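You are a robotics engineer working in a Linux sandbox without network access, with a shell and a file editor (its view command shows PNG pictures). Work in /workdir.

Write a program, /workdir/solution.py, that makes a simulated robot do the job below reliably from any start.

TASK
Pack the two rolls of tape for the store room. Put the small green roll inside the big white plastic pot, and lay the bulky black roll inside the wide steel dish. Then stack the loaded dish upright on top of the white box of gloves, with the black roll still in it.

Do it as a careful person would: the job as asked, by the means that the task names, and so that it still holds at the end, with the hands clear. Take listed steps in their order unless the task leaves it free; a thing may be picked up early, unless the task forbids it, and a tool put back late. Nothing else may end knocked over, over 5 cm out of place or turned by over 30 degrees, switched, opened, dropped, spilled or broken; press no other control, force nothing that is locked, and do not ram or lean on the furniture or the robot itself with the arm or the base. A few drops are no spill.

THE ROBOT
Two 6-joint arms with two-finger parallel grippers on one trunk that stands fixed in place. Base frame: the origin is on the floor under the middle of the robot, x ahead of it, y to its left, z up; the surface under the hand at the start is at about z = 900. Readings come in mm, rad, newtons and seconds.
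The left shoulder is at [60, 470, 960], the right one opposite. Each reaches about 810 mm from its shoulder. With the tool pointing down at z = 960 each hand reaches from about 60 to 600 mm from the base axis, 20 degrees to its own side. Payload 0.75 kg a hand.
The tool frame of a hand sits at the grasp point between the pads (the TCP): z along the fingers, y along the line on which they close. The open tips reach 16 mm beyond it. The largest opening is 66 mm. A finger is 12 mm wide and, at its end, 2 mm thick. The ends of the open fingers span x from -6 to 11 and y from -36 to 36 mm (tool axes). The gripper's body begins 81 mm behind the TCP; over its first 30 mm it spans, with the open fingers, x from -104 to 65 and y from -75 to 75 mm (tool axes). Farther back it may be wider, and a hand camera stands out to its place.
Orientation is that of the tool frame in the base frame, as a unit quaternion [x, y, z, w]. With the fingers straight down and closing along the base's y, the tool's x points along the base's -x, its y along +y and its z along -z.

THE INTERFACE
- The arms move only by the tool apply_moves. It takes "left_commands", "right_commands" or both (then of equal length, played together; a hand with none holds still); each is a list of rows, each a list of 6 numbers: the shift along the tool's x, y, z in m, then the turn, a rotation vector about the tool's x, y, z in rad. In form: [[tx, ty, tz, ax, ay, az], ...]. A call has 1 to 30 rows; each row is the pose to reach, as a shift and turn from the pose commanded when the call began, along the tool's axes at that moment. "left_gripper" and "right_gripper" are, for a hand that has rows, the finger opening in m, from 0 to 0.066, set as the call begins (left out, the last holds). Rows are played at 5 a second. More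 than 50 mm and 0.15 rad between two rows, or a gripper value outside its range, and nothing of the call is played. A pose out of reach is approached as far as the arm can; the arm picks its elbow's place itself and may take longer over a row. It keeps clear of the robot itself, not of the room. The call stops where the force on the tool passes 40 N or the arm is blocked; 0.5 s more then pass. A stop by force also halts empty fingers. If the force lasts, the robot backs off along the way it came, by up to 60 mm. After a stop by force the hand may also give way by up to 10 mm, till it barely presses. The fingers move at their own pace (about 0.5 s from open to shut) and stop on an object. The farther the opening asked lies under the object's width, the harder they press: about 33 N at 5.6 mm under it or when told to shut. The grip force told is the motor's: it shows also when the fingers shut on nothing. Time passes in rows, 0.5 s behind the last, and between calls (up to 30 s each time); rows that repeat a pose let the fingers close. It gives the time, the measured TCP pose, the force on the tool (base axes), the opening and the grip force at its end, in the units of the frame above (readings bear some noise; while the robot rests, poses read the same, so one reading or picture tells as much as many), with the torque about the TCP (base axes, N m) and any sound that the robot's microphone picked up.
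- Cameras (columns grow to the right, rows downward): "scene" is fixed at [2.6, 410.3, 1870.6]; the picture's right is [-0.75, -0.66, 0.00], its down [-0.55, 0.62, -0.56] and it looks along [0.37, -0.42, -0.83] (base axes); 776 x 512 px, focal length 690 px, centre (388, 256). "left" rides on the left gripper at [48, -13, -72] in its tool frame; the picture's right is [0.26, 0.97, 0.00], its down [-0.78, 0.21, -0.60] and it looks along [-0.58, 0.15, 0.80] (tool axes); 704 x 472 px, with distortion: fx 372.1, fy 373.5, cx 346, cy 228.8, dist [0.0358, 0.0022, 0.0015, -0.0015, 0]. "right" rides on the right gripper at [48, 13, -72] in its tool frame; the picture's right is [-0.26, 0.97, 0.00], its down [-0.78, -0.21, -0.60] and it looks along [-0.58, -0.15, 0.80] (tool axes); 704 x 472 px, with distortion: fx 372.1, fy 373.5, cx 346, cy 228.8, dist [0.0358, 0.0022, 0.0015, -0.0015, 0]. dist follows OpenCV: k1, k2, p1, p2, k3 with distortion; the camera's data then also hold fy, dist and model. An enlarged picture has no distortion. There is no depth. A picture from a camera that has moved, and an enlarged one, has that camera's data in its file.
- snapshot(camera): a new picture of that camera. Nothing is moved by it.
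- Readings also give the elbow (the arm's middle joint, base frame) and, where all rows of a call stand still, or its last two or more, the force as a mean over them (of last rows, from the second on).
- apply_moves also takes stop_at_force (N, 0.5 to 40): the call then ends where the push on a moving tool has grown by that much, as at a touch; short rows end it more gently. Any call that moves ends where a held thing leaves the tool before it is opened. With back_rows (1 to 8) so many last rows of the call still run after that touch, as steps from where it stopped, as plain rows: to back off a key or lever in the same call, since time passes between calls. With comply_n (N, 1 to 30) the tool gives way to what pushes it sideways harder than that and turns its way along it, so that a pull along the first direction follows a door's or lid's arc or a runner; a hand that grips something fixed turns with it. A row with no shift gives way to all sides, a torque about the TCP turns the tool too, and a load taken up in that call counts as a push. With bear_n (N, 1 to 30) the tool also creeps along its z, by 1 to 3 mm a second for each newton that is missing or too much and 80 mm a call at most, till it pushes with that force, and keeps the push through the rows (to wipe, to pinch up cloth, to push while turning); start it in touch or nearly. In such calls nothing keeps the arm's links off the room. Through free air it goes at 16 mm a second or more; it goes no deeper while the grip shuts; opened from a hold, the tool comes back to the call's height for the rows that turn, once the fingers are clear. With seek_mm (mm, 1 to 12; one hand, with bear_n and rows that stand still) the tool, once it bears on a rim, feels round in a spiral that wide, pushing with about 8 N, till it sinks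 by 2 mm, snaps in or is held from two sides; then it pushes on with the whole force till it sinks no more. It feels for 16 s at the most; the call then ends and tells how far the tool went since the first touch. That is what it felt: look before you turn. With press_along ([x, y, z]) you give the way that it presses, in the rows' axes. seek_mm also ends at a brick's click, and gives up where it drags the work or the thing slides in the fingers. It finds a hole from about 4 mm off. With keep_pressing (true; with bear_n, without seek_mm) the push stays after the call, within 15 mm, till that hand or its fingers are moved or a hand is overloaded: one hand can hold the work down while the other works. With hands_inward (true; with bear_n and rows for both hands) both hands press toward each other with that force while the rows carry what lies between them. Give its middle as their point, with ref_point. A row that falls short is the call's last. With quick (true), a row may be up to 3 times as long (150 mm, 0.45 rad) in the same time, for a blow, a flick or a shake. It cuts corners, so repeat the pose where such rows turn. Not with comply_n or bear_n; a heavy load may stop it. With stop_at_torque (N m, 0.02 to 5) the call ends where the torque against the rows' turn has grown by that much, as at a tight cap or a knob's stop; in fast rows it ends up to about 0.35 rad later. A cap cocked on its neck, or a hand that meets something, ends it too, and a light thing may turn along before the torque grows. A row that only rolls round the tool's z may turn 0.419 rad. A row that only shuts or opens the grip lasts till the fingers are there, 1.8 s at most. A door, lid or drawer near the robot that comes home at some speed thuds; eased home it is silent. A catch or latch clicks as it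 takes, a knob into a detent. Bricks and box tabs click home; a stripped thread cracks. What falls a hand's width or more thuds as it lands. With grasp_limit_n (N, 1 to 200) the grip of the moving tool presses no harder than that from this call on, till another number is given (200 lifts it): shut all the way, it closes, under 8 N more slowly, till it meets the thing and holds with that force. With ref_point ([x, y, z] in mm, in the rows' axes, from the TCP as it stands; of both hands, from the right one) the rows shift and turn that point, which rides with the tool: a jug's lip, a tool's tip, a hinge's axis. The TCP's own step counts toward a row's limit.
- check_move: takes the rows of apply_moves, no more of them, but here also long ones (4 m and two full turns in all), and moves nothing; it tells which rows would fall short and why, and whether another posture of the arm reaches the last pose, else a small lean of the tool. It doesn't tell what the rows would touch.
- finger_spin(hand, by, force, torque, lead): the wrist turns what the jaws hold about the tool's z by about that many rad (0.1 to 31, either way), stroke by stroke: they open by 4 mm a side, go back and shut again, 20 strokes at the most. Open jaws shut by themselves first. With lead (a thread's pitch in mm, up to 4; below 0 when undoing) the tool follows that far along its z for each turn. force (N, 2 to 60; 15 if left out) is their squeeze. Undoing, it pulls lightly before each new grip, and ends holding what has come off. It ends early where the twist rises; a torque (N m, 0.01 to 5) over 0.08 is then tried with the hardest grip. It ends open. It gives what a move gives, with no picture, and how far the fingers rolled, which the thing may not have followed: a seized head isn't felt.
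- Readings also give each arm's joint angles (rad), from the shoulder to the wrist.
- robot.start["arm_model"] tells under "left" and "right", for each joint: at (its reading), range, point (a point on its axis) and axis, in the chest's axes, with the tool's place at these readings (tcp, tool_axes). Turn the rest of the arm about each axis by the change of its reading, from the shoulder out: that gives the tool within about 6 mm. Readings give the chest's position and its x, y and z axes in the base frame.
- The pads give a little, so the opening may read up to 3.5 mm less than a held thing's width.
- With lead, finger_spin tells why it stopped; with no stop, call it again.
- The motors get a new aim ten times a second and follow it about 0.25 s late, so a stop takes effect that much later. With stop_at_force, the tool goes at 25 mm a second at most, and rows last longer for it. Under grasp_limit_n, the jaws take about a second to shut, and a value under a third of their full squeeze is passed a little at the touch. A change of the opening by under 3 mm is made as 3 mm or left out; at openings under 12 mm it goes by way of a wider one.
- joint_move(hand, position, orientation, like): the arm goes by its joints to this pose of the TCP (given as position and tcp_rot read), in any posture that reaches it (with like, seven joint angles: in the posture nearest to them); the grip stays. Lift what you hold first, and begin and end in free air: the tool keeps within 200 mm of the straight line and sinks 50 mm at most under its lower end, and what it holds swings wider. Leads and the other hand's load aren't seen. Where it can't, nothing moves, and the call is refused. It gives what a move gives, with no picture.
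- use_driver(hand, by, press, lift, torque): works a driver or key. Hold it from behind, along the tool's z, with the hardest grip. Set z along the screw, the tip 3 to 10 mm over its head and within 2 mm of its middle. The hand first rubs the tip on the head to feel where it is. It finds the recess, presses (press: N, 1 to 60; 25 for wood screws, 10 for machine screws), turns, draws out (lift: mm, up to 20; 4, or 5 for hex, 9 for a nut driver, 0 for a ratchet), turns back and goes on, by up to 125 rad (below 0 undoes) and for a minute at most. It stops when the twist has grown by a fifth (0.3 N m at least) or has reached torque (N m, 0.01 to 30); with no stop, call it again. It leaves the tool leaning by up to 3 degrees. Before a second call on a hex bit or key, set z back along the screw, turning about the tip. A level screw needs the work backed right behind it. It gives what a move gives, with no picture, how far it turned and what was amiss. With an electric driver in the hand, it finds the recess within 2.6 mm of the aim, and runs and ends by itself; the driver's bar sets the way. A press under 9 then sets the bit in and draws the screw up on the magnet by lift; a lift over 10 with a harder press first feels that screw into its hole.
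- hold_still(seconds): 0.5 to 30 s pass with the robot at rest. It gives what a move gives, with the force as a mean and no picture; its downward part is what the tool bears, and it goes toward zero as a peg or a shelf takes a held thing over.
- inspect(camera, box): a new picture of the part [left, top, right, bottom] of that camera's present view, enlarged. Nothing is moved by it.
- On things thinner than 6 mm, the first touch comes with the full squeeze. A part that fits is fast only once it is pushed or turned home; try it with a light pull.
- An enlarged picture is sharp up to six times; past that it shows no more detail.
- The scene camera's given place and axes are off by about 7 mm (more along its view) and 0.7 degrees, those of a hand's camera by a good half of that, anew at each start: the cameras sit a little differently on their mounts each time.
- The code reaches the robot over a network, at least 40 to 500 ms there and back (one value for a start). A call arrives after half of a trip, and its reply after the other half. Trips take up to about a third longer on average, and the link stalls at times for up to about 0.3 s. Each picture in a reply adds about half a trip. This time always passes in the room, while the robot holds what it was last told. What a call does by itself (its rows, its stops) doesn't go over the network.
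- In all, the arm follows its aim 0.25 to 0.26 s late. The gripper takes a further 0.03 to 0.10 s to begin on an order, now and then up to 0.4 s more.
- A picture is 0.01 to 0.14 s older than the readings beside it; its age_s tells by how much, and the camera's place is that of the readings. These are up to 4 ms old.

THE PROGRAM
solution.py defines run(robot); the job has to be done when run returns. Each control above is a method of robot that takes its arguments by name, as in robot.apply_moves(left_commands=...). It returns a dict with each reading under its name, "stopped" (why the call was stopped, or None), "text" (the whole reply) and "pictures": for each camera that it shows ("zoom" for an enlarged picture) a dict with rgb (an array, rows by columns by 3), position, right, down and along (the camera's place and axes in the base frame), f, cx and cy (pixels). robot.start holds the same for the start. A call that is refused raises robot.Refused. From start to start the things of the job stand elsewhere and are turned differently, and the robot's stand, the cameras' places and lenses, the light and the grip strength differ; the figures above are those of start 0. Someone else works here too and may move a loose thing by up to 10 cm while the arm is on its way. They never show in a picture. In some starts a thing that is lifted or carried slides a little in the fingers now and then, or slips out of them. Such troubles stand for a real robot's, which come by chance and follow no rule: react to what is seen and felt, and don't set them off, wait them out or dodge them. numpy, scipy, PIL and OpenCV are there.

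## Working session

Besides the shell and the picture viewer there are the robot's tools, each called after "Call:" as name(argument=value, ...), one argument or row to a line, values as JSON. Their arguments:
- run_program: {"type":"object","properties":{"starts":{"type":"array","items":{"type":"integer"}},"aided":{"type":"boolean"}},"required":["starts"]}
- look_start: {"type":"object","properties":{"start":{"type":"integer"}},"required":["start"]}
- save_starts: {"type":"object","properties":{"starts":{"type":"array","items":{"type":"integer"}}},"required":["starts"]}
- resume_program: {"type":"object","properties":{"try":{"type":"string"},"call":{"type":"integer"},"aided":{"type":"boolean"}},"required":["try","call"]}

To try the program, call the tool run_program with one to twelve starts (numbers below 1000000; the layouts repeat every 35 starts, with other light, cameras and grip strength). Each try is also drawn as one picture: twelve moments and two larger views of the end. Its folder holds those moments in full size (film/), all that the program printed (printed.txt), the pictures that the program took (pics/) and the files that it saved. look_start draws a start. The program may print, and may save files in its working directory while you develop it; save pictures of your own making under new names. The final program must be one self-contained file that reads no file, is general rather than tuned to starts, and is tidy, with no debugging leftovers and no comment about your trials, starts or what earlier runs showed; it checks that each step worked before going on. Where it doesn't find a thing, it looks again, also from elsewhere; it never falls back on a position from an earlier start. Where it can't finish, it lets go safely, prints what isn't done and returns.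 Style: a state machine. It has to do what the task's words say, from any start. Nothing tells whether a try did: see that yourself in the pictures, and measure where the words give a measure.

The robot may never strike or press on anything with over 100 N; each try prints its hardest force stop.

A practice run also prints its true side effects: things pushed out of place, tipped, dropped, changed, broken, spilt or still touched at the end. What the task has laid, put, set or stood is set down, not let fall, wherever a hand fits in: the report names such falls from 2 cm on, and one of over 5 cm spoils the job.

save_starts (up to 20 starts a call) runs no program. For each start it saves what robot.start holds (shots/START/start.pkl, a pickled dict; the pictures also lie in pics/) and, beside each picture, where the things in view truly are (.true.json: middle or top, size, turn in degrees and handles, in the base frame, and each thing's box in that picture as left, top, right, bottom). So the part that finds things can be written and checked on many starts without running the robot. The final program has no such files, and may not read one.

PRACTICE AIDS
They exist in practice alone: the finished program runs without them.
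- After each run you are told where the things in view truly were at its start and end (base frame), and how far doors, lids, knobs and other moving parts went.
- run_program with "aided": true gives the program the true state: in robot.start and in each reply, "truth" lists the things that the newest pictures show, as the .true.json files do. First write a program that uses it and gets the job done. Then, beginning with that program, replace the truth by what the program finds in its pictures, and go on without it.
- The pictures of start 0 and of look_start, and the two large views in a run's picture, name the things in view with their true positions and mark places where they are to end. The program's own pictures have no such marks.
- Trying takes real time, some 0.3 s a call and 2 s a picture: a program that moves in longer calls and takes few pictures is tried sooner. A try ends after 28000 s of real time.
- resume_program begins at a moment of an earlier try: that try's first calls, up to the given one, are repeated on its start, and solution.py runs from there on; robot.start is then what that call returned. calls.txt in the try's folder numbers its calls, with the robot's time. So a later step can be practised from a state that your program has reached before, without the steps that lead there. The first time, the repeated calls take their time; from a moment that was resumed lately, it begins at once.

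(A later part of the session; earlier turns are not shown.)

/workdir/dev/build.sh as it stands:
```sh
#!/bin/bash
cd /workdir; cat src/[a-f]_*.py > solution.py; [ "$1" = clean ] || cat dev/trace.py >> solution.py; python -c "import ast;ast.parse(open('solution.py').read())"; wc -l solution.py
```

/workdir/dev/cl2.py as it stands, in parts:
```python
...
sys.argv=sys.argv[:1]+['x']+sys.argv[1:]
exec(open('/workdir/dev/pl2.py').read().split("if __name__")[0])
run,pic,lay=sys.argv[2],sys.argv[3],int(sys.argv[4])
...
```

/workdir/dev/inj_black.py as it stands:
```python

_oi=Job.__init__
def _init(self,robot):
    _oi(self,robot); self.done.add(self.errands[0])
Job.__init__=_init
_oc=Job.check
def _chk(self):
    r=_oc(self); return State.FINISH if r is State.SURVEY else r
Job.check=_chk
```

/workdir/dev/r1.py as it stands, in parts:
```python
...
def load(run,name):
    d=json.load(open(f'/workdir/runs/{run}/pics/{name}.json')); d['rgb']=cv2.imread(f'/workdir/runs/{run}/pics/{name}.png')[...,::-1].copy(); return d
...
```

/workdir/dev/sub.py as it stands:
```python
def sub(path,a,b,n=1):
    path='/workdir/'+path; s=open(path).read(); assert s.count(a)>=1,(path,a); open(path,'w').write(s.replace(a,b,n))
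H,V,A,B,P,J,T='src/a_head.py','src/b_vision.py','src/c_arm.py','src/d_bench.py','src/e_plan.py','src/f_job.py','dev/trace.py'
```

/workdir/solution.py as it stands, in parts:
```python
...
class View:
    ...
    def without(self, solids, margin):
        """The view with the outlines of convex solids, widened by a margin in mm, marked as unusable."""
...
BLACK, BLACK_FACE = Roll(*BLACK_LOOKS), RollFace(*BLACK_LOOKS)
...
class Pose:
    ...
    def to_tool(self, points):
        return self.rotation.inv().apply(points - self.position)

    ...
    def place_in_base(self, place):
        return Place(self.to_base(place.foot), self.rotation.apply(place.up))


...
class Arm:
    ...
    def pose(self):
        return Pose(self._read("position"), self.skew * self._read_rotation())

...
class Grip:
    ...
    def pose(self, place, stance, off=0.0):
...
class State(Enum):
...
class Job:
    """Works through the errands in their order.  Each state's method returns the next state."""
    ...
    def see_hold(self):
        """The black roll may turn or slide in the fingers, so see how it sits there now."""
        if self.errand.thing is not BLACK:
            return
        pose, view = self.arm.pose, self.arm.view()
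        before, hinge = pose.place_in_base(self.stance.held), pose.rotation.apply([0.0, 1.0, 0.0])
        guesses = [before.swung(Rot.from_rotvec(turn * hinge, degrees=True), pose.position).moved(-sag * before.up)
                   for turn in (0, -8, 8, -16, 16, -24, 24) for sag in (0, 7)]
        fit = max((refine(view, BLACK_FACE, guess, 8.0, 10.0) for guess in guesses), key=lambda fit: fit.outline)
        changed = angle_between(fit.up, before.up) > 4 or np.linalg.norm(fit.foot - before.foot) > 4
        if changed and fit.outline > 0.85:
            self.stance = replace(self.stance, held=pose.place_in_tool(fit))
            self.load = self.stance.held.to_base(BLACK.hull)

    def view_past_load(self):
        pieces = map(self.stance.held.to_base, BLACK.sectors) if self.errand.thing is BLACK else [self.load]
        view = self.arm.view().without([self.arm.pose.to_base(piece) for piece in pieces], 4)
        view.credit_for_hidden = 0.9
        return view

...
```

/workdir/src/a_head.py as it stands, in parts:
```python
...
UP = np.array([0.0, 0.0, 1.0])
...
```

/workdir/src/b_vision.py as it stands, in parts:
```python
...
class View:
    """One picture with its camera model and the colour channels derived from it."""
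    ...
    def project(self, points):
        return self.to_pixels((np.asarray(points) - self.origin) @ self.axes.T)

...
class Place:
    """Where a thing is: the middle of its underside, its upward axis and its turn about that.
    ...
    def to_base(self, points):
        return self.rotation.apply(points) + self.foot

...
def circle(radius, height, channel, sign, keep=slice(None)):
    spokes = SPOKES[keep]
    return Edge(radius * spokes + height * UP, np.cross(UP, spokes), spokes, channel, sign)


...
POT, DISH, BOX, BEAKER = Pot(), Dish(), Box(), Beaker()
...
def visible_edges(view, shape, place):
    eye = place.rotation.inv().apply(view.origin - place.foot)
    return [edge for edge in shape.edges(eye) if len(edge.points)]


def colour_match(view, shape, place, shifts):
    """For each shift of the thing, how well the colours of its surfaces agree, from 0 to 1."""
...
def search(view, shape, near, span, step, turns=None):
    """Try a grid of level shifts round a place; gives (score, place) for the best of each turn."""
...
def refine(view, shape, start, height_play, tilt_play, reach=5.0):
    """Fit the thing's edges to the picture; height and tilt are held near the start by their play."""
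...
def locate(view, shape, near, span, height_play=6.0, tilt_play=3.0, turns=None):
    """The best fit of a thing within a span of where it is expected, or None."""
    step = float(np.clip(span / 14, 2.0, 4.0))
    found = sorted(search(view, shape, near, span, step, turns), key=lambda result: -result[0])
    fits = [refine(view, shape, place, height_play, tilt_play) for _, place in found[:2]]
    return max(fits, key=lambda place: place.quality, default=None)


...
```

Call:
run_program(
  starts=[63,4230,58,4208,57,3035],
  aided=true,
)

```text
start 63: the program ran to its end; ended at 112 s after 70 calls; force stops 0; side effects: none; picture: runs/032_start63/film.png
truly, at the start (base frame, mm): insulating tape middle [597.0, 234.0, 909.0], turned 52.0 degrees; waste water pot middle [345.0, 147.0, 965.0], turned 38.0 degrees; duct tape middle [426.0, -303.0, 924.0], turned 52.0 degrees; parts dish top [399.0, -70.0, 914.0], turned 59.0 degrees; steel parts dish middle [399.0, -70.0, 921.0], turned 59.0 degrees; box of nitrile gloves middle [590.0, 20.0, 933.0], turned -90.0 degrees; absolute filter middle [595.0, -410.0, 950.0], turned -86.0 degrees; coarse filter middle [615.0, -505.0, 950.0], turned -99.0 degrees; weighing dish middle [580.0, 565.0, 912.0], turned -90.0 degrees; beaker middle [600.0, 350.0, 947.0], turned -90.0 degrees; salt pot middle [620.0, 460.0, 930.0], turned -90.0 degrees; clogged filter middle [620.0, -320.0, 950.0], turned -77.0 degrees; spare jar middle [480.0, 800.0, 939.0], turned -90.0 degrees
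truly, at the end (base frame, mm): insulating tape middle [597.0, 234.0, 909.0], turned 52.0 degrees; waste water pot middle [345.0, 147.0, 965.0], turned 38.0 degrees; duct tape middle [405.0, -71.0, 938.0], turned 83.0 degrees; steel parts dish middle [402.0, -70.0, 921.0], turned 59.0 degrees; box of nitrile gloves middle [590.0, 20.0, 933.0], turned -90.0 degrees; weighing dish middle [580.0, 565.0, 912.0], turned -90.0 degrees; beaker middle [600.0, 350.0, 947.0], turned -90.0 degrees; salt pot middle [620.0, 460.0, 930.0], turned -90.0 degrees; spare jar middle [480.0, 800.0, 939.0], turned -90.0 degrees
truly, parts that move: top drawer slides from 0 (shut) to 475 (open) mm: 0 at the start, 0 to 0 on the way, 0 at the end; generator switch turns from -12 (shut) to 12 (open) degrees: -12 at the start, -12 to -12 on the way, -12 at the end; fan speed dial turns from -120 (shut) to 120 (open) degrees: -120 at the start, -120 to -120 on the way, -120 at the end; fan switch turns from -12 (shut) to 12 (open) degrees: -12 at the start, -12 to -12 on the way, -12 at the end; second drawer slides from 0 (shut) to 475 (open) mm: 0 at the start, 0 to 0 on the way, 0 at the end
Not done: stacking the loaded dish on the box of gloves.

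start 4230: the program ran to its end; ended at 199 s after 131 calls; force stops 0; side effects: none; picture: runs/032_start4230/film.png
truly, at the start (base frame, mm): insulating tape middle [388.0, 360.0, 909.0], turned 19.0 degrees; waste water pot middle [348.0, 199.0, 965.0], turned -126.0 degrees; duct tape middle [384.0, -182.0, 924.0], turned 131.0 degrees; parts dish top [390.0, 20.0, 914.0], turned -90.0 degrees; steel parts dish middle [390.0, 20.0, 921.0], turned -90.0 degrees; box of nitrile gloves middle [540.0, 120.0, 933.0], turned -90.0 degrees; coarse filter middle [565.0, -405.0, 950.0], turned -99.0 degrees; absolute filter middle [545.0, -310.0, 950.0], turned -86.0 degrees; clogged filter middle [570.0, -220.0, 950.0], turned -77.0 degrees
truly, at the end (base frame, mm): insulating tape middle [388.0, 360.0, 909.0], turned 19.0 degrees; waste water pot middle [348.0, 199.0, 965.0], turned -126.0 degrees; duct tape middle [389.0, 19.0, 938.0], turned 164.0 degrees; parts dish top [388.0, 20.0, 914.0], turned -89.0 degrees; steel parts dish middle [388.0, 20.0, 921.0], turned -89.0 degrees; box of nitrile gloves middle [540.0, 120.0, 933.0], turned -90.0 degrees; coarse filter middle [565.0, -405.0, 950.0], turned -99.0 degrees; absolute filter middle [545.0, -310.0, 950.0], turned -86.0 degrees; clogged filter middle [570.0, -220.0, 950.0], turned -77.0 degrees
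truly, parts that move: generator switch turns from -12 (shut) to 12 (open) degrees: -12 at the start, -12 to -12 on the way, -12 at the end; generator head turns from 0 (shut) to 100 (open) degrees: -0 at the start, -0 to -0 on the way, -0 at the end; top drawer slides from 0 (shut) to 475 (open) mm: 0 at the start, 0 to 0 on the way, 0 at the end; fan switch turns from -12 (shut) to 12 (open) degrees: -12 at the start, -12 to -12 on the way, -12 at the end; fan speed dial turns from -120 (shut) to 120 (open) degrees: -120 at the start, -120 to -120 on the way, -120 at the end; second drawer slides from 0 (shut) to 475 (open) mm: 0 at the start, 0 to 0 on the way, 0 at the end
While laying the black roll inside the dish: the right arm was stopped: stopped in row 5 (right hand): the held thing left the tool; the commanded pose is now the measured one.
Not done: stacking the loaded dish on the box of gloves.

start 58: the program ran to its end; ended at 114 s after 70 calls; force stops 0; side effects: none; picture: runs/032_start58/film.png
truly, at the start (base frame, mm): insulating tape middle [549.0, 147.0, 909.0], turned 35.0 degrees; waste water pot middle [353.0, 157.0, 965.0], turned -55.0 degrees; duct tape middle [332.0, -366.0, 924.0], turned 169.0 degrees; parts dish top [362.0, -165.0, 914.0], turned 42.0 degrees; steel parts dish middle [362.0, -165.0, 921.0], turned 42.0 degrees; box of nitrile gloves middle [540.0, -30.0, 933.0], turned -90.0 degrees; absolute filter middle [545.0, -460.0, 950.0], turned -86.0 degrees; weighing dish middle [530.0, 515.0, 912.0], turned -90.0 degrees; coarse filter middle [565.0, -555.0, 950.0], turned -99.0 degrees; clogged filter middle [570.0, -370.0, 950.0], turned -77.0 degrees; salt pot middle [570.0, 410.0,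 930.0], turned -90.0 degrees; beaker middle [550.0, 300.0, 947.0], turned -90.0 degrees; spare jar middle [430.0, 750.0, 939.0], turned -90.0 degrees; memory card middle [530.0, -280.0, 902.0], turned -78.0 degrees; stirring spoon middle [590.0, 660.0, 907.0], turned -83.0 degrees
truly, at the end (base frame, mm): insulating tape middle [549.0, 147.0, 909.0], turned 35.0 degrees; waste water pot middle [353.0, 157.0, 965.0], turned -55.0 degrees; duct tape middle [364.0, -168.0, 938.0], turned -163.0 degrees; parts dish top [362.0, -165.0, 914.0], turned 42.0 degrees; steel parts dish middle [362.0, -165.0, 921.0], turned 42.0 degrees; box of nitrile gloves middle [540.0, -30.0, 933.0], turned -90.0 degrees; absolute filter middle [545.0, -460.0, 950.0], turned -86.0 degrees; spare jar middle [430.0, 750.0, 939.0], turned -90.0 degrees; coarse filter middle [565.0, -555.0, 950.0], turned -99.0 degrees; clogged filter middle [570.0, -370.0, 950.0], turned -77.0 degrees; ink pad middle [350.0, 900.0, 908.0], turned -90.0 degrees; memory card middle [530.0, -280.0, 902.0], turned -78.0 degrees; weighing dish middle [530.0, 515.0, 912.0], turned -90.0 degrees; stirring spoon middle [590.0, 660.0, 907.0], turned -83.0 degrees
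truly, parts that move: top drawer slides from 0 (shut) to 475 (open) mm: 0 at the start, 0 to 0 on the way, 0 at the end; generator switch turns from -12 (shut) to 12 (open) degrees: -12 at the start, -12 to -12 on the way, -12 at the end; fan switch turns from -12 (shut) to 12 (open) degrees: -12 at the start, -12 to -12 on the way, -12 at the end; fan speed dial turns from -120 (shut) to 120 (open) degrees: -120 at the start, -120 to -120 on the way, -120 at the end; second drawer slides from 0 (shut) to 475 (open) mm: 0 at the start, 0 to 0 on the way, 0 at the end
Not done: stacking the loaded dish on the box of gloves.

start 4208: the program ran to its end; ended at 120 s after 68 calls; force stops 0; side effects: none; picture: runs/032_start4208/film.png
truly, at the start (base frame, mm): insulating tape middle [613.0, 255.0, 909.0], turned 115.0 degrees; waste water pot middle [391.0, 271.0, 965.0], turned 44.0 degrees; duct tape middle [377.0, -301.0, 924.0], turned -14.0 degrees; parts dish top [416.0, 56.0, 914.0], turned 176.0 degrees; steel parts dish middle [416.0, 56.0, 921.0], turned 176.0 degrees; box of nitrile gloves middle [640.0, 70.0, 933.0], turned -90.0 degrees; absolute filter middle [645.0, -360.0, 950.0], turned -86.0 degrees; coarse filter middle [665.0, -455.0, 950.0], turned -99.0 degrees
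truly, at the end (base frame, mm): insulating tape middle [613.0, 255.0, 909.0], turned 115.0 degrees; waste water pot middle [391.0, 271.0, 965.0], turned 44.0 degrees; duct tape middle [412.0, 52.0, 938.0], turned 17.0 degrees; parts dish top [415.0, 56.0, 914.0], turned 178.0 degrees; steel parts dish middle [415.0, 56.0, 921.0], turned 178.0 degrees; box of nitrile gloves middle [640.0, 70.0, 933.0], turned -90.0 degrees; beaker middle [650.0, 400.0, 947.0], turned -90.0 degrees; weighing dish middle [630.0, 615.0, 912.0], turned -90.0 degrees; salt pot middle [670.0, 510.0, 930.0], turned -90.0 degrees
truly, parts that move: top drawer slides from 0 (shut) to 475 (open) mm: 0 at the start, 0 to 0 on the way, 0 at the end; generator switch turns from -12 (shut) to 12 (open) degrees: -12 at the start, -12 to -12 on the way, -12 at the end; second drawer slides from 0 (shut) to 475 (open) mm: 0 at the start, 0 to 0 on the way, 0 at the end; fan switch turns from -12 (shut) to 12 (open) degrees: -12 at the start, -12 to -12 on the way, -12 at the end
Not done: stacking the loaded dish on the box of gloves.

start 57: the program ran to its end; ended at 97 s after 60 calls; force stops 0; side effects: none; picture: runs/032_start57/film.png
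truly, at the start (base frame, mm): insulating tape middle [549.0, 310.0, 909.0], turned -9.0 degrees; waste water pot middle [417.0, 169.0, 965.0], turned 167.0 degrees; duct tape middle [438.0, -355.0, 924.0], turned 17.0 degrees; parts dish top [406.0, -19.0, 914.0], turned 111.0 degrees; steel parts dish middle [406.0, -19.0, 921.0], turned 111.0 degrees; box of nitrile gloves middle [590.0, 70.0, 933.0], turned -90.0 degrees; beaker middle [600.0, 400.0, 947.0], turned -90.0 degrees; absolute filter middle [595.0, -360.0, 950.0], turned -86.0 degrees; coarse filter middle [615.0, -455.0, 950.0], turned -99.0 degrees; salt pot middle [620.0, 510.0, 930.0], turned -90.0 degrees; weighing dish middle [580.0, 615.0, 912.0], turned -90.0 degrees; clogged filter middle [620.0, -270.0, 950.0], turned -77.0 degrees
truly, at the end (base frame, mm): insulating tape middle [549.0, 310.0, 909.0], turned -9.0 degrees; waste water pot middle [417.0, 169.0, 965.0], turned 167.0 degrees; duct tape middle [403.0, -20.0, 938.0], turned 48.0 degrees; parts dish top [405.0, -20.0, 914.0], turned 112.0 degrees; steel parts dish middle [405.0, -20.0, 921.0], turned 112.0 degrees; box of nitrile gloves middle [590.0, 70.0, 933.0], turned -90.0 degrees; coarse filter middle [615.0, -455.0, 950.0], turned -99.0 degrees; absolute filter middle [595.0, -360.0, 950.0], turned -86.0 degrees; spare jar middle [480.0, 850.0, 939.0], turned -90.0 degrees; weighing dish middle [580.0, 615.0, 912.0], turned -90.0 degrees; clogged filter middle [620.0, -270.0, 950.0], turned -77.0 degrees
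truly, parts that move: top drawer slides from 0 (shut) to 475 (open) mm: 0 at the start, 0 to 0 on the way, 0 at the end; fan speed dial turns from -120 (shut) to 120 (open) degrees: -120 at the start, -120 to -120 on the way, -120 at the end; fan switch turns from -12 (shut) to 12 (open) degrees: -12 at the start, -12 to -12 on the way, -12 at the end; generator switch turns from -12 (shut) to 12 (open) degrees: -12 at the start, -12 to -12 on the way, -12 at the end; second drawer slides from 0 (shut) to 475 (open) mm: 0 at the start, 0 to 0 on the way, 0 at the end
Not done: stacking the loaded dish on the box of gloves.

start 3035: the program ran to its end; ended at 112 s after 71 calls; force stops 0; side effects: none; picture: runs/032_start3035/film.png
truly, at the start (base frame, mm): insulating tape middle [642.0, 291.0, 909.0], turned -143.0 degrees; waste water pot middle [417.0, 314.0, 965.0], turned 105.0 degrees; duct tape middle [418.0, -268.0, 924.0], turned -52.0 degrees; parts dish top [372.0, 46.0, 914.0], turned 105.0 degrees; steel parts dish middle [372.0, 46.0, 921.0], turned 105.0 degrees; box of nitrile gloves middle [581.0, 112.0, 933.0], turned -96.0 degrees; beaker middle [600.0, 450.0, 947.0], turned -90.0 degrees; coarse filter middle [615.0, -405.0, 950.0], turned -99.0 degrees; absolute filter middle [595.0, -310.0, 950.0], turned -86.0 degrees; salt pot middle [620.0, 560.0, 930.0], turned -90.0 degrees; weighing dish middle [580.0, 665.0, 912.0], turned -90.0 degrees
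truly, at the end (base frame, mm): insulating tape middle [642.0, 291.0, 909.0], turned -143.0 degrees; waste water pot middle [417.0, 314.0, 965.0], turned 105.0 degrees; duct tape middle [377.0, 45.0, 938.0], turned -26.0 degrees; parts dish top [374.0, 46.0, 914.0], turned 103.0 degrees; steel parts dish middle [374.0, 46.0, 921.0], turned 103.0 degrees; box of nitrile gloves middle [581.0, 112.0, 933.0], turned -96.0 degrees; coarse filter middle [615.0, -405.0, 950.0], turned -99.0 degrees; absolute filter middle [595.0, -310.0, 950.0], turned -86.0 degrees; weighing dish middle [580.0, 665.0, 912.0], turned -90.0 degrees; spare jar middle [480.0, 900.0, 939.0], turned -90.0 degrees
truly, parts that move: top drawer slides from 0 (shut) to 475 (open) mm: 0 at the start, 0 to 0 on the way, 0 at the end; generator switch turns from -12 (shut) to 12 (open) degrees: -12 at the start, -12 to -12 on the way, -12 at the end; fan switch turns from -12 (shut) to 12 (open) degrees: -12 at the start, -12 to -12 on the way, -12 at the end; fan speed dial turns from -120 (shut) to 120 (open) degrees: -120 at the start, -120 to -120 on the way, -120 at the end; second drawer slides from 0 (shut) to 475 (open) mm: 0 at the start, 0 to 0 on the way, 0 at the end
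Not done: stacking the loaded dish on the box of gloves.
```

```bash
cd /workdir && for s in 63 4230 58 4208 57 3035; do echo == $s; grep -E "glance|confirm dish.* 28|STOP|SEARCH" runs/032_start$s/trace.txt | cut -c1-170; done; grep -B12 -A3 STOP runs/032_start4230/trace.txt | cut -c1-190
```

```text
== 63
   glance [-43.3  25.    0. ]
   [46] confirm dish [428.7 -74.2 903.3] tilt0.0 q0.11 o0.14 s0.09 aim [406.4 -70.8 903.2] 28  TRUE [399.0, -70.0] z900.0 t0
== 4230
[12] t16 SEARCH black roll left 
   glance [-50.   0.   0.]
   STOP stopped in row 5 (right hand): the held thing left the tool; the commanded pose is now the measured one
   glance [ 37.5 -65.   30. ]
   [108] confirm dish [390.1  18.4 897.4] tilt0.4 q0.53 o0.67 s0.30 aim [391.5  17.8 897.1] 28  TRUE [390.0, 20.0] z900.0 t0
== 58
   glance [-75.   0.   0.]
   [45] confirm dish [ 361.2 -175.6  901.3] tilt0.7 q0.67 o0.67 s0.35 aim [ 364.6 -174.2  902.2] 28  TRUE [362.0, -165.0] z900.0 t0
== 4208
   glance [ 52.5 -90.9   0. ]
   [39] confirm dish [416.4  53.5 905.8] tilt0.6 q0.76 o0.80 s0.49 aim [414.4  57.3 902.8] 28  TRUE [416.0, 56.0] z900.0 t0
== 57
   glance [ 37.5 -65.    0. ]
   [36] confirm dish [425.5 -15.7 899.6] tilt0.0 q0.20 o0.20 s0.18 aim [407.  -22.1 899.5] 28  TRUE [406.0, -19.0] z900.0 t0
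== 3035
   glance [-90.9  52.5   0. ]
   [43] confirm dish [367.3  57.4 904.9] tilt0.8 q0.85 o0.95 s0.33 aim [375.9  52.1 898.7] 28  TRUE [372.0, 46.0] z900.0 t0
   [41] hand black roll [ 384.9 -182.7  899.9] tilt0.6 q1.00 o1.00 s0.47 near [ 385.7 -182.5  898.7]  TRUE [384.0, -182.0] z900.0 t0
   [46] last black roll [ 385.2 -183.3  899.5] tilt0.1 q0.95 o0.95 s0.47 d [-0.4  0.  -0.2]
   feel False 968:3.6/6 959:0.0/6 940:-0.1/6 933:0.4/7 xy [-0.6  0.3]
   gap 19.3 grip 33 [ 375.8 -229.9  933.3]
   hold gap 19.6 [ 374.  -232.   955.4]  TRUE [385.0, -186.0] z900.0 t0  TRUE [390.0, 20.0] z900.0 t0
[53] t96 CARRY black roll right Stance(azimuth=255, side=-1, pitch=-12)
   [54] held [ 385.5 -180.3  909.6] tilt6.7 q0.86 o0.93 s0.20 turn 8.9 d [  3.1   5.8 -10.5] USED  TRUE [385.0, -186.0] z900.0 t0
   [56] zoom dish [ 554.1 -223.4  900. ] tilt0.0 q0.45 o0.45 s1.00
   [57] zoom dish [ 588.4 -258.6  900. ] tilt0.0 q0.34 o0.38 s1.00
   [58] zoom dish [ 718.8 -185.2  900. ] tilt0.0 q0.20 o0.32 s1.00
   [58] search dish none
   glance [-50.   0.   0.]
   STOP stopped in row 5 (right hand): the held thing left the tool; the commanded pose is now the measured one
While laying the black roll inside the dish: the right arm was stopped: stopped in row 5 (right hand): the held thing left the tool; the commanded pose is now the measured one.
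[60] t101 RECOVER black roll right 
   gap 28.1 grip 0 [ 376.9 -229.4 1033.5]
```

```bash
cd /workdir && for s in 63 57; do ls runs/032_start$s/pics | grep right.png | tr '\n' ' '; echo; grep -A9 "AIM" runs/032_start$s/trace.txt | cut -c1-170; done
```

```text
000_right.png 019_right.png 022_right.png 030_right.png 034_right.png 048_right.png 050_right.png 053_right.png 054_right.png 081_right.png 
[44] t77 AIM black roll right 
   [45] held [364.  -46.8 996.3] tilt3.9 q0.93 o1.00 s0.24 turn 0.4 d [-0.9 -0.3  0.9]   TRUE [365.0, -47.0] z991.0 t4
   [46] confirm dish [428.7 -74.2 903.3] tilt0.0 q0.11 o0.14 s0.09 aim [406.4 -70.8 903.2] 28  TRUE [399.0, -70.0] z900.0 t0
   hold gap 18.1 [ 372.  -105.9 1017. ]  TRUE [404.0, -69.0] z984.0 t3  TRUE [399.0, -70.0] z900.0 t0
   tip 1.8 0.0
[50] t81 SET_DOWN black roll right Stance(azimuth=225, side=-1, pitch=0)
   feel True 999:3.1/4 989:-0.0/4 980:-1.0/4 974:2.2/3 968:-1.2/4 963:-1.4/-3 959:2.0/3 956:-4.4/5 953:-1.6/-3 950:1.4/4 947:2.1/6 944:3.9/8 944:1.7/14 xy [-0.3  0.3]
   hold gap 18.1 [ 374.7 -106.6  945.9]  TRUE [406.0, -70.0] z913.0 t2  TRUE [402.0, -70.0] z900.0 t0
   gap 28.1 grip 0 [ 374.3 -106.2  945.9]
[66] t103 CHECK black roll right 
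000_right.png 012_right.png 014_right.png 017_right.png 021_right.png 025_right.png 035_right.png 037_right.png 041_right.png 042_right.png 067_right.png 
[34] t58 AIM black roll right 
   [35] held [444.  -88.7 998.5] tilt10.7 q0.54 o0.90 s0.19 turn 0.6 d [-0.9 -0.5  1.7]   TRUE [441.0, -89.0] z987.0 t12
   [36] confirm dish [425.5 -15.7 899.6] tilt0.0 q0.20 o0.20 s0.18 aim [407.  -22.1 899.5] 28  TRUE [406.0, -19.0] z900.0 t0
   hold gap 17.4 [ 379.1  -66.2 1012.8]  TRUE [404.0, -23.0] z979.0 t12  TRUE [406.0, -19.0] z900.0 t0
   tip 9.2 3.3
[40] t64 SET_DOWN black roll right Stance(azimuth=240, side=1, pitch=0)
   feel True 996:3.6/3 986:1.8/4 977:-1.7/2 971:-1.1/-2 965:-0.0/-3 960:-0.5/-3 956:-0.9/-5 953:2.0/0 950:2.2/5 947:-0.0/5 944:2.4/5 941:3.9/19 xy [-0.6 -0.6]
   hold gap 17.2 [378.6 -63.7 944.9]  TRUE [404.0, -20.0] z912.0 t6  TRUE [405.0, -21.0] z894.0 t6
   gap 27.8 grip 0 [379.2 -62.6 946. ]
[55] t84 CHECK black roll right 
```

```bash
cd /workdir && python - <<'EOF'
import cv2,numpy as np
a=cv2.imread('runs/032_start63/pics/054_right.png');b=cv2.imread('runs/032_start57/pics/042_right.png')
cv2.imwrite('view/a.png',np.hstack([a,b]))
EOF
```

```text
(no output)
```

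View /workdir/view/a.png

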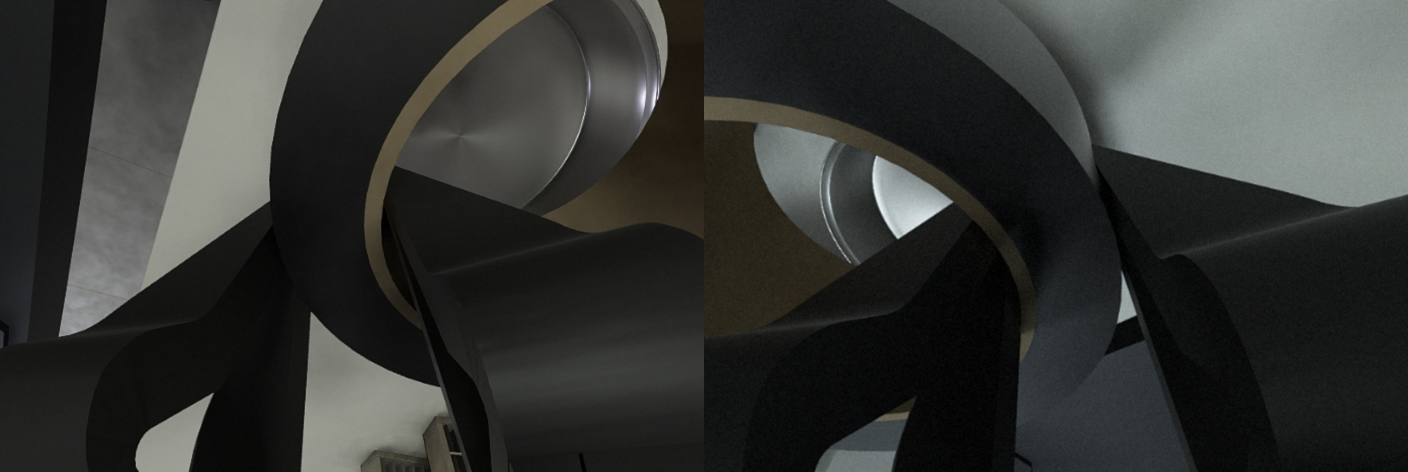

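```bash
cd /workdir && sed -i 's/^    if 0:$/    if a[:2]==(4.0,1.0) and span==28 and shape is DISH:/' dev/trace.py && dev/build.sh && cat dev/inj_black.py >> solution.py && cat >> solution.py <<'EOF'
Job.set_down=lambda s: State.END
EOF
```

```text
2058 solution.py
```

Call:
run_program(
  starts=[63,57],
  aided=true,
)

```text
start 63: the program ran to its end; ended at 82 s after 49 calls; force stops 0; side effects: duct tape is still touched; picture: runs/033_start63/film.png
truly, at the start (base frame, mm): insulating tape middle [597.0, 234.0, 909.0], turned 52.0 degrees; waste water pot middle [345.0, 147.0, 965.0], turned 38.0 degrees; duct tape middle [426.0, -303.0, 924.0], turned 52.0 degrees; parts dish top [399.0, -70.0, 914.0], turned 59.0 degrees; steel parts dish middle [399.0, -70.0, 921.0], turned 59.0 degrees; box of nitrile gloves middle [590.0, 20.0, 933.0], turned -90.0 degrees; absolute filter middle [595.0, -410.0, 950.0], turned -86.0 degrees; coarse filter middle [615.0, -505.0, 950.0], turned -99.0 degrees; weighing dish middle [580.0, 565.0, 912.0], turned -90.0 degrees; beaker middle [600.0, 350.0, 947.0], turned -90.0 degrees; salt pot middle [620.0, 460.0, 930.0], turned -90.0 degrees; clogged filter middle [620.0, -320.0, 950.0], turned -77.0 degrees; spare jar middle [480.0, 800.0, 939.0], turned -90.0 degrees
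truly, at the end (base frame, mm): insulating tape middle [597.0, 234.0, 909.0], turned 52.0 degrees; waste water pot middle [345.0, 147.0, 965.0], turned 38.0 degrees; duct tape middle [406.0, -70.0, 1005.0], turned 84.0 degrees; steel parts dish middle [399.0, -70.0, 921.0], turned 59.0 degrees; box of nitrile gloves middle [590.0, 20.0, 933.0], turned -90.0 degrees; memory card middle [580.0, -230.0, 902.0], turned -78.0 degrees; top drawer middle [527.0, -200.0, 777.0], slid to 0.0 (shut 0.0, open 475.0); rubber stamp middle [680.0, -90.0, 939.0], turned -90.0 degrees; clogged filter middle [620.0, -320.0, 950.0], turned -77.0 degrees; memory card middle [670.0, -215.0, 902.0], turned -107.0 degrees; generator switch middle [714.0, -4.0, 951.0], turned to -12.0 degrees (shut -12.0, open 12.0); absolute filter middle [595.0, -410.0, 950.0], turned -86.0 degrees; weighing dish middle [580.0, 565.0, 912.0], turned -90.0 degrees; beaker middle [600.0, 350.0, 947.0], turned -90.0 degrees; fan switch middle [754.0, -178.0, 936.0], turned to -12.0 degrees (shut -12.0, open 12.0); salt pot middle [620.0, 460.0, 930.0], turned -90.0 degrees
truly, parts that move: top drawer slides from 0 (shut) to 475 (open) mm: 0 at the start, 0 to 0 on the way, 0 at the end; generator switch turns from -12 (shut) to 12 (open) degrees: -12 at the start, -12 to -12 on the way, -12 at the end; fan speed dial turns from -120 (shut) to 120 (open) degrees: -120 at the start, -120 to -120 on the way, -120 at the end; fan switch turns from -12 (shut) to 12 (open) degrees: -12 at the start, -12 to -12 on the way, -12 at the end
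Not done: laying the black roll inside the dish; stacking the loaded dish on the box of gloves.

start 57: the program ran to its end; ended at 64 s after 40 calls; force stops 0; side effects: duct tape is still touched; duct tape does not stay where it was left; picture: runs/033_start57/film.png
truly, at the start (base frame, mm): insulating tape middle [549.0, 310.0, 909.0], turned -9.0 degrees; waste water pot middle [417.0, 169.0, 965.0], turned 167.0 degrees; duct tape middle [438.0, -355.0, 924.0], turned 17.0 degrees; parts dish top [406.0, -19.0, 914.0], turned 111.0 degrees; steel parts dish middle [406.0, -19.0, 921.0], turned 111.0 degrees; box of nitrile gloves middle [590.0, 70.0, 933.0], turned -90.0 degrees; beaker middle [600.0, 400.0, 947.0], turned -90.0 degrees; absolute filter middle [595.0, -360.0, 950.0], turned -86.0 degrees; coarse filter middle [615.0, -455.0, 950.0], turned -99.0 degrees; salt pot middle [620.0, 510.0, 930.0], turned -90.0 degrees; weighing dish middle [580.0, 615.0, 912.0], turned -90.0 degrees; clogged filter middle [620.0, -270.0, 950.0], turned -77.0 degrees
truly, at the end (base frame, mm): insulating tape middle [549.0, 310.0, 909.0], turned -9.0 degrees; waste water pot middle [417.0, 169.0, 965.0], turned 167.0 degrees; duct tape middle [401.0, -22.0, 1013.0], turned 47.0 degrees; parts dish top [406.0, -19.0, 914.0], turned 111.0 degrees; steel parts dish middle [406.0, -19.0, 921.0], turned 111.0 degrees; box of nitrile gloves middle [590.0, 70.0, 933.0], turned -90.0 degrees; memory card middle [580.0, -180.0, 902.0], turned -78.0 degrees; top drawer middle [527.0, -150.0, 777.0], slid to 0.0 (shut 0.0, open 475.0); rubber stamp middle [680.0, -40.0, 939.0], turned -90.0 degrees; clogged filter middle [620.0, -270.0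, 950.0], turned -77.0 degrees; memory card middle [670.0, -165.0, 902.0], turned -107.0 degrees; generator switch middle [714.0, 46.0, 951.0], turned to -12.0 degrees (shut -12.0, open 12.0); absolute filter middle [595.0, -360.0, 950.0], turned -86.0 degrees; fan switch middle [754.0, -128.0, 936.0], turned to -12.0 degrees (shut -12.0, open 12.0); spare jar middle [480.0, 850.0, 939.0], turned -90.0 degrees; second drawer middle [527.0, -150.0, 634.0], slid to 0.0 (shut 0.0, open 475.0)
truly, parts that move: top drawer slides from 0 (shut) to 475 (open) mm: 0 at the start, 0 to 0 on the way, 0 at the end; fan speed dial turns from -120 (shut) to 120 (open) degrees: -120 at the start, -120 to -120 on the way, -120 at the end; fan switch turns from -12 (shut) to 12 (open) degrees: -12 at the start, -12 to -12 on the way, -12 at the end; generator switch turns from -12 (shut) to 12 (open) degrees: -12 at the start, -12 to -12 on the way, -12 at the end; second drawer slides from 0 (shut) to 475 (open) mm: 0 at the start, 0 to 0 on the way, 0 at the end
Not done: laying the black roll inside the dish; stacking the loaded dish on the box of gloves.
```

```bash
cd /workdir && grep -h "confirm dish.* 28" runs/033_*/trace.txt | cut -c1-170; cat > dev/cf3.py <<'EOF'
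import glob,pickle,sys,json,numpy as np
exec(''.join(open(f).read() for f in sorted(glob.glob('/workdir/src/[a-f]_*.py'))))
np.set_printoptions(suppress=True,precision=2,linewidth=200)
ims=[]
for f in sorted(glob.glob(sys.argv[1])):
    d=pickle.load(open(f,'rb'))
    v=View(dict(rgb=d['rgb'],position=d['origin'],right=d['axes'][0],down=d['axes'][1],along=d['axes'][2],f=d['focal'][0],fy=d['focal'][1],cx=d['centre'][0],cy=d['centre'][1],dist=d['dist']),d['white'])
    v.usable=d['usable'].astype(np.float32); v.credit_for_hidden=.9
    aim=Place(d['foot'],UP)
    fit=locate(v,DISH,aim,28,4.0,1.0); r=refine(v,DISH,aim,4.0,1.0,10.)
    print(f,fit and (fit.foot-aim.foot,fit.quality,fit.outline,fit.seen),'| refine',r.foot-aim.foot,r.quality,r.outline,r.seen,colour_match(v,DISH,aim,np.zeros((1,3))))
    print([(round(s,2),p.foot-aim.foot) for s,p in search(v,DISH,aim,28,2.0)])
    im=np.clip(d['rgb'][...,::-1]*1.6,0,255).astype(np.uint8).copy(); im[~d['usable']]=im[~d['usable']]*.6+(40,0,0)
    for pl,c in ((aim,(0,255,0)),(fit,(0,0,255)),(r,(0,255,255))):
        if pl:
            for e in visible_edges(v,DISH,pl):
                for p in v.project(pl.to_base(e.points)): cv2.circle(im,tuple(p.astype(int)),1,c,-1)
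    ims.append(im)
cv2.imwrite('/workdir/view/a.png',np.hstack(ims))
EOF
python dev/cf3.py 'runs/033_*/confirm*.pkl'
```

```text
   [36] confirm dish [405.8 -25.3 898.9] tilt0.7 q0.36 o0.63 s0.14 aim [406.7 -22.3 899.5] 28  TRUE [406.0, -19.0] z900.0 t0
   [42] confirm dish [383.8 -80.4 903.9] tilt0.0 q0.14 o0.14 s0.30 aim [406.6 -70.7 903.9] 28  TRUE [399.0, -70.0] z900.0 t0
runs/033_start57/confirm36.pkl (array([-0.89, -3.06, -0.61]), np.float64(0.35888889445198896), np.float32(0.6333333), np.float64(0.14492753623188406)) | refine [-2.44 -2.2  -0.82] 0.2865184554357654 0.42135066 0.14492753623188406 [0.22]
[(np.float64(0.33), array([ 0., -4.,  0.]))]
runs/033_start63/confirm42.pkl (array([-22.76,  -9.67,  -0.02]), np.float64(0.13577765087748683), np.float64(0.13577765087748683), np.float64(0.2986111111111111)) | refine [ 0.34 -4.67 -0.16] 0.04901185807059793 0.04901185807059793 0.2556390977443609 [1.]
[(np.float64(0.17), array([-24., -10.,   0.]))]
```

View /workdir/view/a.png

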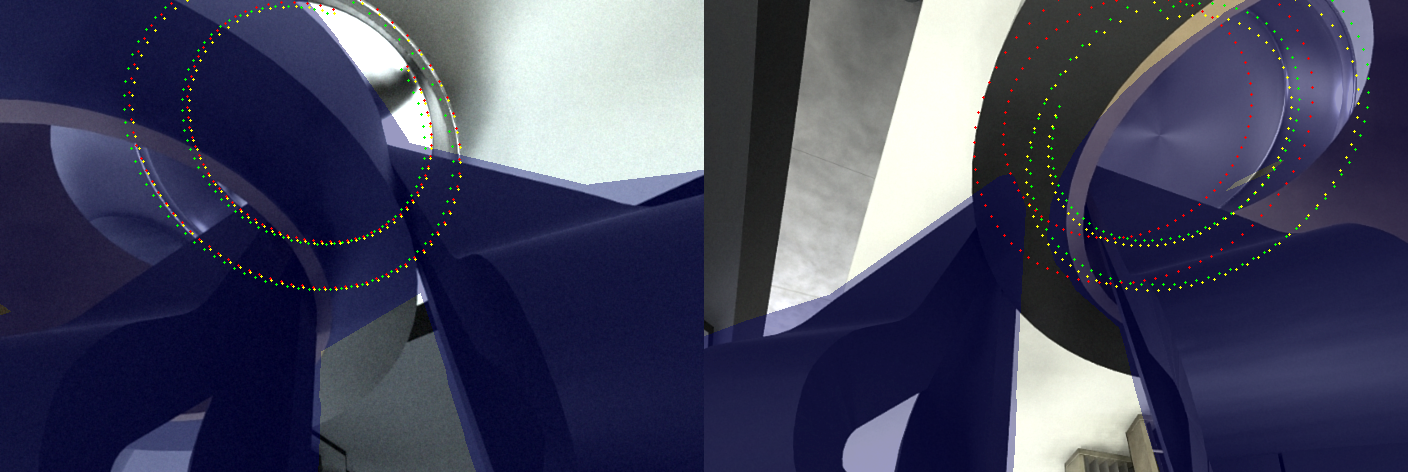

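```bash
cd /workdir && python - <<'EOF'
import sys
sys.path.insert(0,'/workdir/dev')
from sub import *
sub(J,'''        pieces = map(self.stance.held.to_base, BLACK.sectors) if self.errand.thing is BLACK else [self.load]
        view = self.arm.view().without([self.arm.pose.to_base(piece) for piece in pieces], 4)
''','''        pieces = [self.arm.pose.to_base(self.load)]
        if self.errand.thing is BLACK:
            pieces = map(self.arm.pose.place_in_base(self.stance.held).to_base, BLACK.sectors)
        view = self.arm.view().without(pieces, 4)
''')
sub(J,"self.load = self.stance.held.to_base(BLACK.hull)","self.load = pose.to_tool(fit.to_base(BLACK.hull))")
EOF
dev/build.sh && cat dev/inj_black.py >> solution.py && cat >> solution.py <<'EOF'
Job.set_down=lambda s: State.END
EOF
```

```text
2060 solution.py
```

Call:
run_program(
  starts=[63,57,3035,12],
  aided=true,
)

```text
start 63: the program ran to its end; ended at 82 s after 47 calls; force stops 0; side effects: duct tape is still touched; picture: runs/034_start63/film.png
truly, at the start (base frame, mm): insulating tape middle [597.0, 234.0, 909.0], turned 52.0 degrees; waste water pot middle [345.0, 147.0, 965.0], turned 38.0 degrees; duct tape middle [426.0, -303.0, 924.0], turned 52.0 degrees; parts dish top [399.0, -70.0, 914.0], turned 59.0 degrees; steel parts dish middle [399.0, -70.0, 921.0], turned 59.0 degrees; box of nitrile gloves middle [590.0, 20.0, 933.0], turned -90.0 degrees; absolute filter middle [595.0, -410.0, 950.0], turned -86.0 degrees; coarse filter middle [615.0, -505.0, 950.0], turned -99.0 degrees; weighing dish middle [580.0, 565.0, 912.0], turned -90.0 degrees; beaker middle [600.0, 350.0, 947.0], turned -90.0 degrees; salt pot middle [620.0, 460.0, 930.0], turned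 -90.0 degrees; clogged filter middle [620.0, -320.0, 950.0], turned -77.0 degrees; spare jar middle [480.0, 800.0, 939.0], turned -90.0 degrees
truly, at the end (base frame, mm): insulating tape middle [597.0, 234.0, 909.0], turned 52.0 degrees; waste water pot middle [345.0, 147.0, 965.0], turned 38.0 degrees; duct tape middle [399.0, -67.0, 1004.0], turned 83.0 degrees; steel parts dish middle [399.0, -70.0, 921.0], turned 59.0 degrees; box of nitrile gloves middle [590.0, 20.0, 933.0], turned -90.0 degrees; memory card middle [580.0, -230.0, 902.0], turned -78.0 degrees; top drawer middle [527.0, -200.0, 777.0], slid to 0.0 (shut 0.0, open 475.0); rubber stamp middle [680.0, -90.0, 939.0], turned -90.0 degrees; clogged filter middle [620.0, -320.0, 950.0], turned -77.0 degrees; memory card middle [670.0, -215.0, 902.0], turned -107.0 degrees; generator switch middle [714.0, -4.0, 951.0], turned to -12.0 degrees (shut -12.0, open 12.0); weighing dish middle [580.0, 565.0, 912.0], turned -90.0 degrees; absolute filter middle [595.0, -410.0, 950.0], turned -86.0 degrees; beaker middle [600.0, 350.0, 947.0], turned -90.0 degrees; salt pot middle [620.0, 460.0, 930.0], turned -90.0 degrees; fan switch middle [754.0, -178.0, 936.0], turned to -12.0 degrees (shut -12.0, open 12.0)
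truly, parts that move: top drawer slides from 0 (shut) to 475 (open) mm: 0 at the start, 0 to 0 on the way, 0 at the end; generator switch turns from -12 (shut) to 12 (open) degrees: -12 at the start, -12 to -12 on the way, -12 at the end; fan speed dial turns from -120 (shut) to 120 (open) degrees: -120 at the start, -120 to -120 on the way, -120 at the end; fan switch turns from -12 (shut) to 12 (open) degrees: -12 at the start, -12 to -12 on the way, -12 at the end
Not done: laying the black roll inside the dish; stacking the loaded dish on the box of gloves.

start 57: the program ran to its end; ended at 70 s after 41 calls; force stops 0; side effects: duct tape is still touched; duct tape does not stay where it was left; picture: runs/034_start57/film.png
truly, at the start (base frame, mm): insulating tape middle [549.0, 310.0, 909.0], turned -9.0 degrees; waste water pot middle [417.0, 169.0, 965.0], turned 167.0 degrees; duct tape middle [438.0, -355.0, 924.0], turned 17.0 degrees; parts dish top [406.0, -19.0, 914.0], turned 111.0 degrees; steel parts dish middle [406.0, -19.0, 921.0], turned 111.0 degrees; box of nitrile gloves middle [590.0, 70.0, 933.0], turned -90.0 degrees; beaker middle [600.0, 400.0, 947.0], turned -90.0 degrees; absolute filter middle [595.0, -360.0, 950.0], turned -86.0 degrees; coarse filter middle [615.0, -455.0, 950.0], turned -99.0 degrees; salt pot middle [620.0, 510.0, 930.0], turned -90.0 degrees; weighing dish middle [580.0, 615.0, 912.0], turned -90.0 degrees; clogged filter middle [620.0, -270.0, 950.0], turned -77.0 degrees
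truly, at the end (base frame, mm): insulating tape middle [549.0, 310.0, 909.0], turned -9.0 degrees; waste water pot middle [417.0, 169.0, 965.0], turned 167.0 degrees; duct tape middle [403.0, -24.0, 1012.0], turned 46.0 degrees; parts dish top [406.0, -19.0, 914.0], turned 111.0 degrees; steel parts dish middle [406.0, -19.0, 921.0], turned 111.0 degrees; box of nitrile gloves middle [590.0, 70.0, 933.0], turned -90.0 degrees; memory card middle [580.0, -180.0, 902.0], turned -78.0 degrees; top drawer middle [527.0, -150.0, 777.0], slid to 0.0 (shut 0.0, open 475.0); rubber stamp middle [680.0, -40.0, 939.0], turned -90.0 degrees; clogged filter middle [620.0, -270.0, 950.0], turned -77.0 degrees; memory card middle [670.0, -165.0, 902.0], turned -107.0 degrees; generator switch middle [714.0, 46.0, 951.0], turned to -12.0 degrees (shut -12.0, open 12.0); absolute filter middle [595.0, -360.0, 950.0], turned -86.0 degrees; fan switch middle [754.0, -128.0, 936.0], turned to -12.0 degrees (shut -12.0, open 12.0); spare jar middle [480.0, 850.0, 939.0], turned -90.0 degrees; second drawer middle [527.0, -150.0, 634.0], slid to 0.0 (shut 0.0, open 475.0)
truly, parts that move: top drawer slides from 0 (shut) to 475 (open) mm: 0 at the start, 0 to 0 on the way, 0 at the end; fan speed dial turns from -120 (shut) to 120 (open) degrees: -120 at the start, -120 to -120 on the way, -120 at the end; fan switch turns from -12 (shut) to 12 (open) degrees: -12 at the start, -12 to -12 on the way, -12 at the end; generator switch turns from -12 (shut) to 12 (open) degrees: -12 at the start, -12 to -12 on the way, -12 at the end; second drawer slides from 0 (shut) to 475 (open) mm: 0 at the start, 0 to 0 on the way, 0 at the end
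Not done: laying the black roll inside the dish; stacking the loaded dish on the box of gloves.

start 3035: the program ran to its end; ended at 123 s after 70 calls; force stops 0; side effects: duct tape is still touched; duct tape does not stay where it was left; picture: runs/034_start3035/film.png
truly, at the start (base frame, mm): insulating tape middle [642.0, 291.0, 909.0], turned -143.0 degrees; waste water pot middle [417.0, 314.0, 965.0], turned 105.0 degrees; duct tape middle [418.0, -268.0, 924.0], turned -52.0 degrees; parts dish top [372.0, 46.0, 914.0], turned 105.0 degrees; steel parts dish middle [372.0, 46.0, 921.0], turned 105.0 degrees; box of nitrile gloves middle [581.0, 112.0, 933.0], turned -96.0 degrees; beaker middle [600.0, 450.0, 947.0], turned -90.0 degrees; coarse filter middle [615.0, -405.0, 950.0], turned -99.0 degrees; absolute filter middle [595.0, -310.0, 950.0], turned -86.0 degrees; salt pot middle [620.0, 560.0, 930.0], turned -90.0 degrees; weighing dish middle [580.0, 665.0, 912.0], turned -90.0 degrees
truly, at the end (base frame, mm): insulating tape middle [642.0, 291.0, 909.0], turned -143.0 degrees; waste water pot middle [417.0, 314.0, 965.0], turned 105.0 degrees; duct tape middle [375.0, 45.0, 1012.0], turned -5.0 degrees; steel parts dish middle [372.0, 46.0, 921.0], turned 105.0 degrees; box of nitrile gloves middle [581.0, 112.0, 933.0], turned -96.0 degrees; memory card middle [580.0, -130.0, 902.0], turned -78.0 degrees; top drawer middle [527.0, -100.0, 777.0], slid to 0.0 (shut 0.0, open 475.0); rubber stamp middle [680.0, 10.0, 939.0], turned -90.0 degrees; generator switch middle [714.0, 96.0, 951.0], turned to -12.0 degrees (shut -12.0, open 12.0); memory card middle [670.0, -115.0, 902.0], turned -107.0 degrees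; clogged filter middle [620.0, -220.0, 950.0], turned -77.0 degrees; weighing dish middle [580.0, 665.0, 912.0], turned -90.0 degrees; spare jar middle [480.0, 900.0, 939.0], turned -90.0 degrees
truly, parts that move: top drawer slides from 0 (shut) to 475 (open) mm: 0 at the start, 0 to 0 on the way, 0 at the end; generator switch turns from -12 (shut) to 12 (open) degrees: -12 at the start, -12 to -12 on the way, -12 at the end; fan switch turns from -12 (shut) to 12 (open) degrees: -12 at the start, -12 to -12 on the way, -12 at the end; fan speed dial turns from -120 (shut) to 120 (open) degrees: -120 at the start, -120 to -120 on the way, -120 at the end; second drawer slides from 0 (shut) to 475 (open) mm: 0 at the start, 0 to 0 on the way, 0 at the end
While laying the black roll inside the dish: the black roll is no longer under the hand.
Not done: laying the black roll inside the dish; stacking the loaded dish on the box of gloves.

start 12: the program ran to its end; ended at 63 s after 45 calls; force stops 0; side effects: duct tape is still touched; duct tape does not stay where it was left; picture: runs/034_start12/film.png
truly, at the start (base frame, mm): insulating tape middle [532.0, 198.0, 909.0], turned 94.0 degrees; waste water pot middle [354.0, 190.0, 965.0], turned -149.0 degrees; duct tape middle [402.0, -264.0, 924.0], turned -85.0 degrees; parts dish top [405.0, -67.0, 914.0], turned -166.0 degrees; steel parts dish middle [405.0, -67.0, 921.0], turned -166.0 degrees; box of nitrile gloves middle [590.0, 20.0, 933.0], turned -90.0 degrees; absolute filter middle [595.0, -410.0, 950.0], turned -86.0 degrees; coarse filter middle [615.0, -505.0, 950.0], turned -99.0 degrees; weighing dish middle [580.0, 565.0, 912.0], turned -90.0 degrees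; beaker middle [600.0, 350.0, 947.0], turned -90.0 degrees; salt pot middle [620.0, 460.0, 930.0], turned -90.0 degrees; clogged filter middle [620.0, -320.0, 950.0], turned -77.0 degrees; spare jar middle [480.0, 800.0, 939.0], turned -90.0 degrees
truly, at the end (base frame, mm): insulating tape middle [532.0, 198.0, 909.0], turned 94.0 degrees; waste water pot middle [354.0, 190.0, 965.0], turned -149.0 degrees; duct tape middle [401.0, -65.0, 1002.0], turned -66.0 degrees; parts dish top [405.0, -67.0, 914.0], turned -166.0 degrees; steel parts dish middle [405.0, -67.0, 921.0], turned -166.0 degrees; box of nitrile gloves middle [590.0, 20.0, 933.0], turned -90.0 degrees; memory card middle [580.0, -230.0, 902.0], turned -78.0 degrees; top drawer middle [527.0, -200.0, 777.0], slid to 0.0 (shut 0.0, open 475.0); rubber stamp middle [680.0, -90.0, 939.0], turned -90.0 degrees; clogged filter middle [620.0, -320.0, 950.0], turned -77.0 degrees; memory card middle [670.0, -215.0, 902.0], turned -107.0 degrees; generator switch middle [714.0, -4.0, 951.0], turned to -12.0 degrees (shut -12.0, open 12.0); weighing dish middle [580.0, 565.0, 912.0], turned -90.0 degrees; absolute filter middle [595.0, -410.0, 950.0], turned -86.0 degrees; beaker middle [600.0, 350.0, 947.0], turned -90.0 degrees; salt pot middle [620.0, 460.0, 930.0], turned -90.0 degrees
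truly, parts that move: top drawer slides from 0 (shut) to 475 (open) mm: 0 at the start, 0 to 0 on the way, 0 at the end; generator switch turns from -12 (shut) to 12 (open) degrees: -12 at the start, -12 to -12 on the way, -12 at the end; fan speed dial turns from -120 (shut) to 120 (open) degrees: -120 at the start, -120 to -120 on the way, -120 at the end; second drawer slides from 0 (shut) to 475 (open) mm: 0 at the start, 0 to 0 on the way, 0 at the end; fan switch turns from -12 (shut) to 12 (open) degrees: -12 at the start, -12 to -12 on the way, -12 at the end
Not done: laying the black roll inside the dish; stacking the loaded dish on the box of gloves.
```

```bash
cd /workdir && grep -hE "glance|confirm dish.* 28" runs/034_*/trace.txt | cut -c1-170; python dev/cf3.py 'runs/034_*/confirm*.pkl' > /dev/null; python - <<'EOF'
import cv2,numpy as np
a=cv2.imread('/workdir/view/a.png'); w=a.shape[1]//2
cv2.imwrite('/workdir/view/a.png',np.vstack([a[:,:w],a[:,w:]]))
EOF
```

```text
   glance [  0. -50.  30.]
   [41] confirm dish [397.4 -71.3 901.8] tilt0.1 q1.00 o1.00 s0.21 aim [399.2 -68.2 902.7] 28  TRUE [405.0, -67.0] z900.0 t0
   glance [ 52.5 -90.9   0. ]
   [65] confirm dish [375.2  43.7 899.9] tilt0.5 q0.62 o0.94 s0.28 aim [376.8  49.2 899. ] 28  TRUE [372.0, 46.0] z900.0 t0
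   glance [ 21.7 -12.5   0. ]
   [38] confirm dish [405.2 -25.1 898.8] tilt0.4 q0.65 o0.83 s0.18 aim [406.9 -24.6 899.8] 28  TRUE [406.0, -19.0] z900.0 t0
   glance [ 21.7 -12.5   0. ]
   [41] confirm dish [397.5 -72.1 901.6] tilt0.0 q0.92 o0.92 s0.27 aim [398.4 -66.4 901.8] 28  TRUE [399.0, -70.0] z900.0 t0
```

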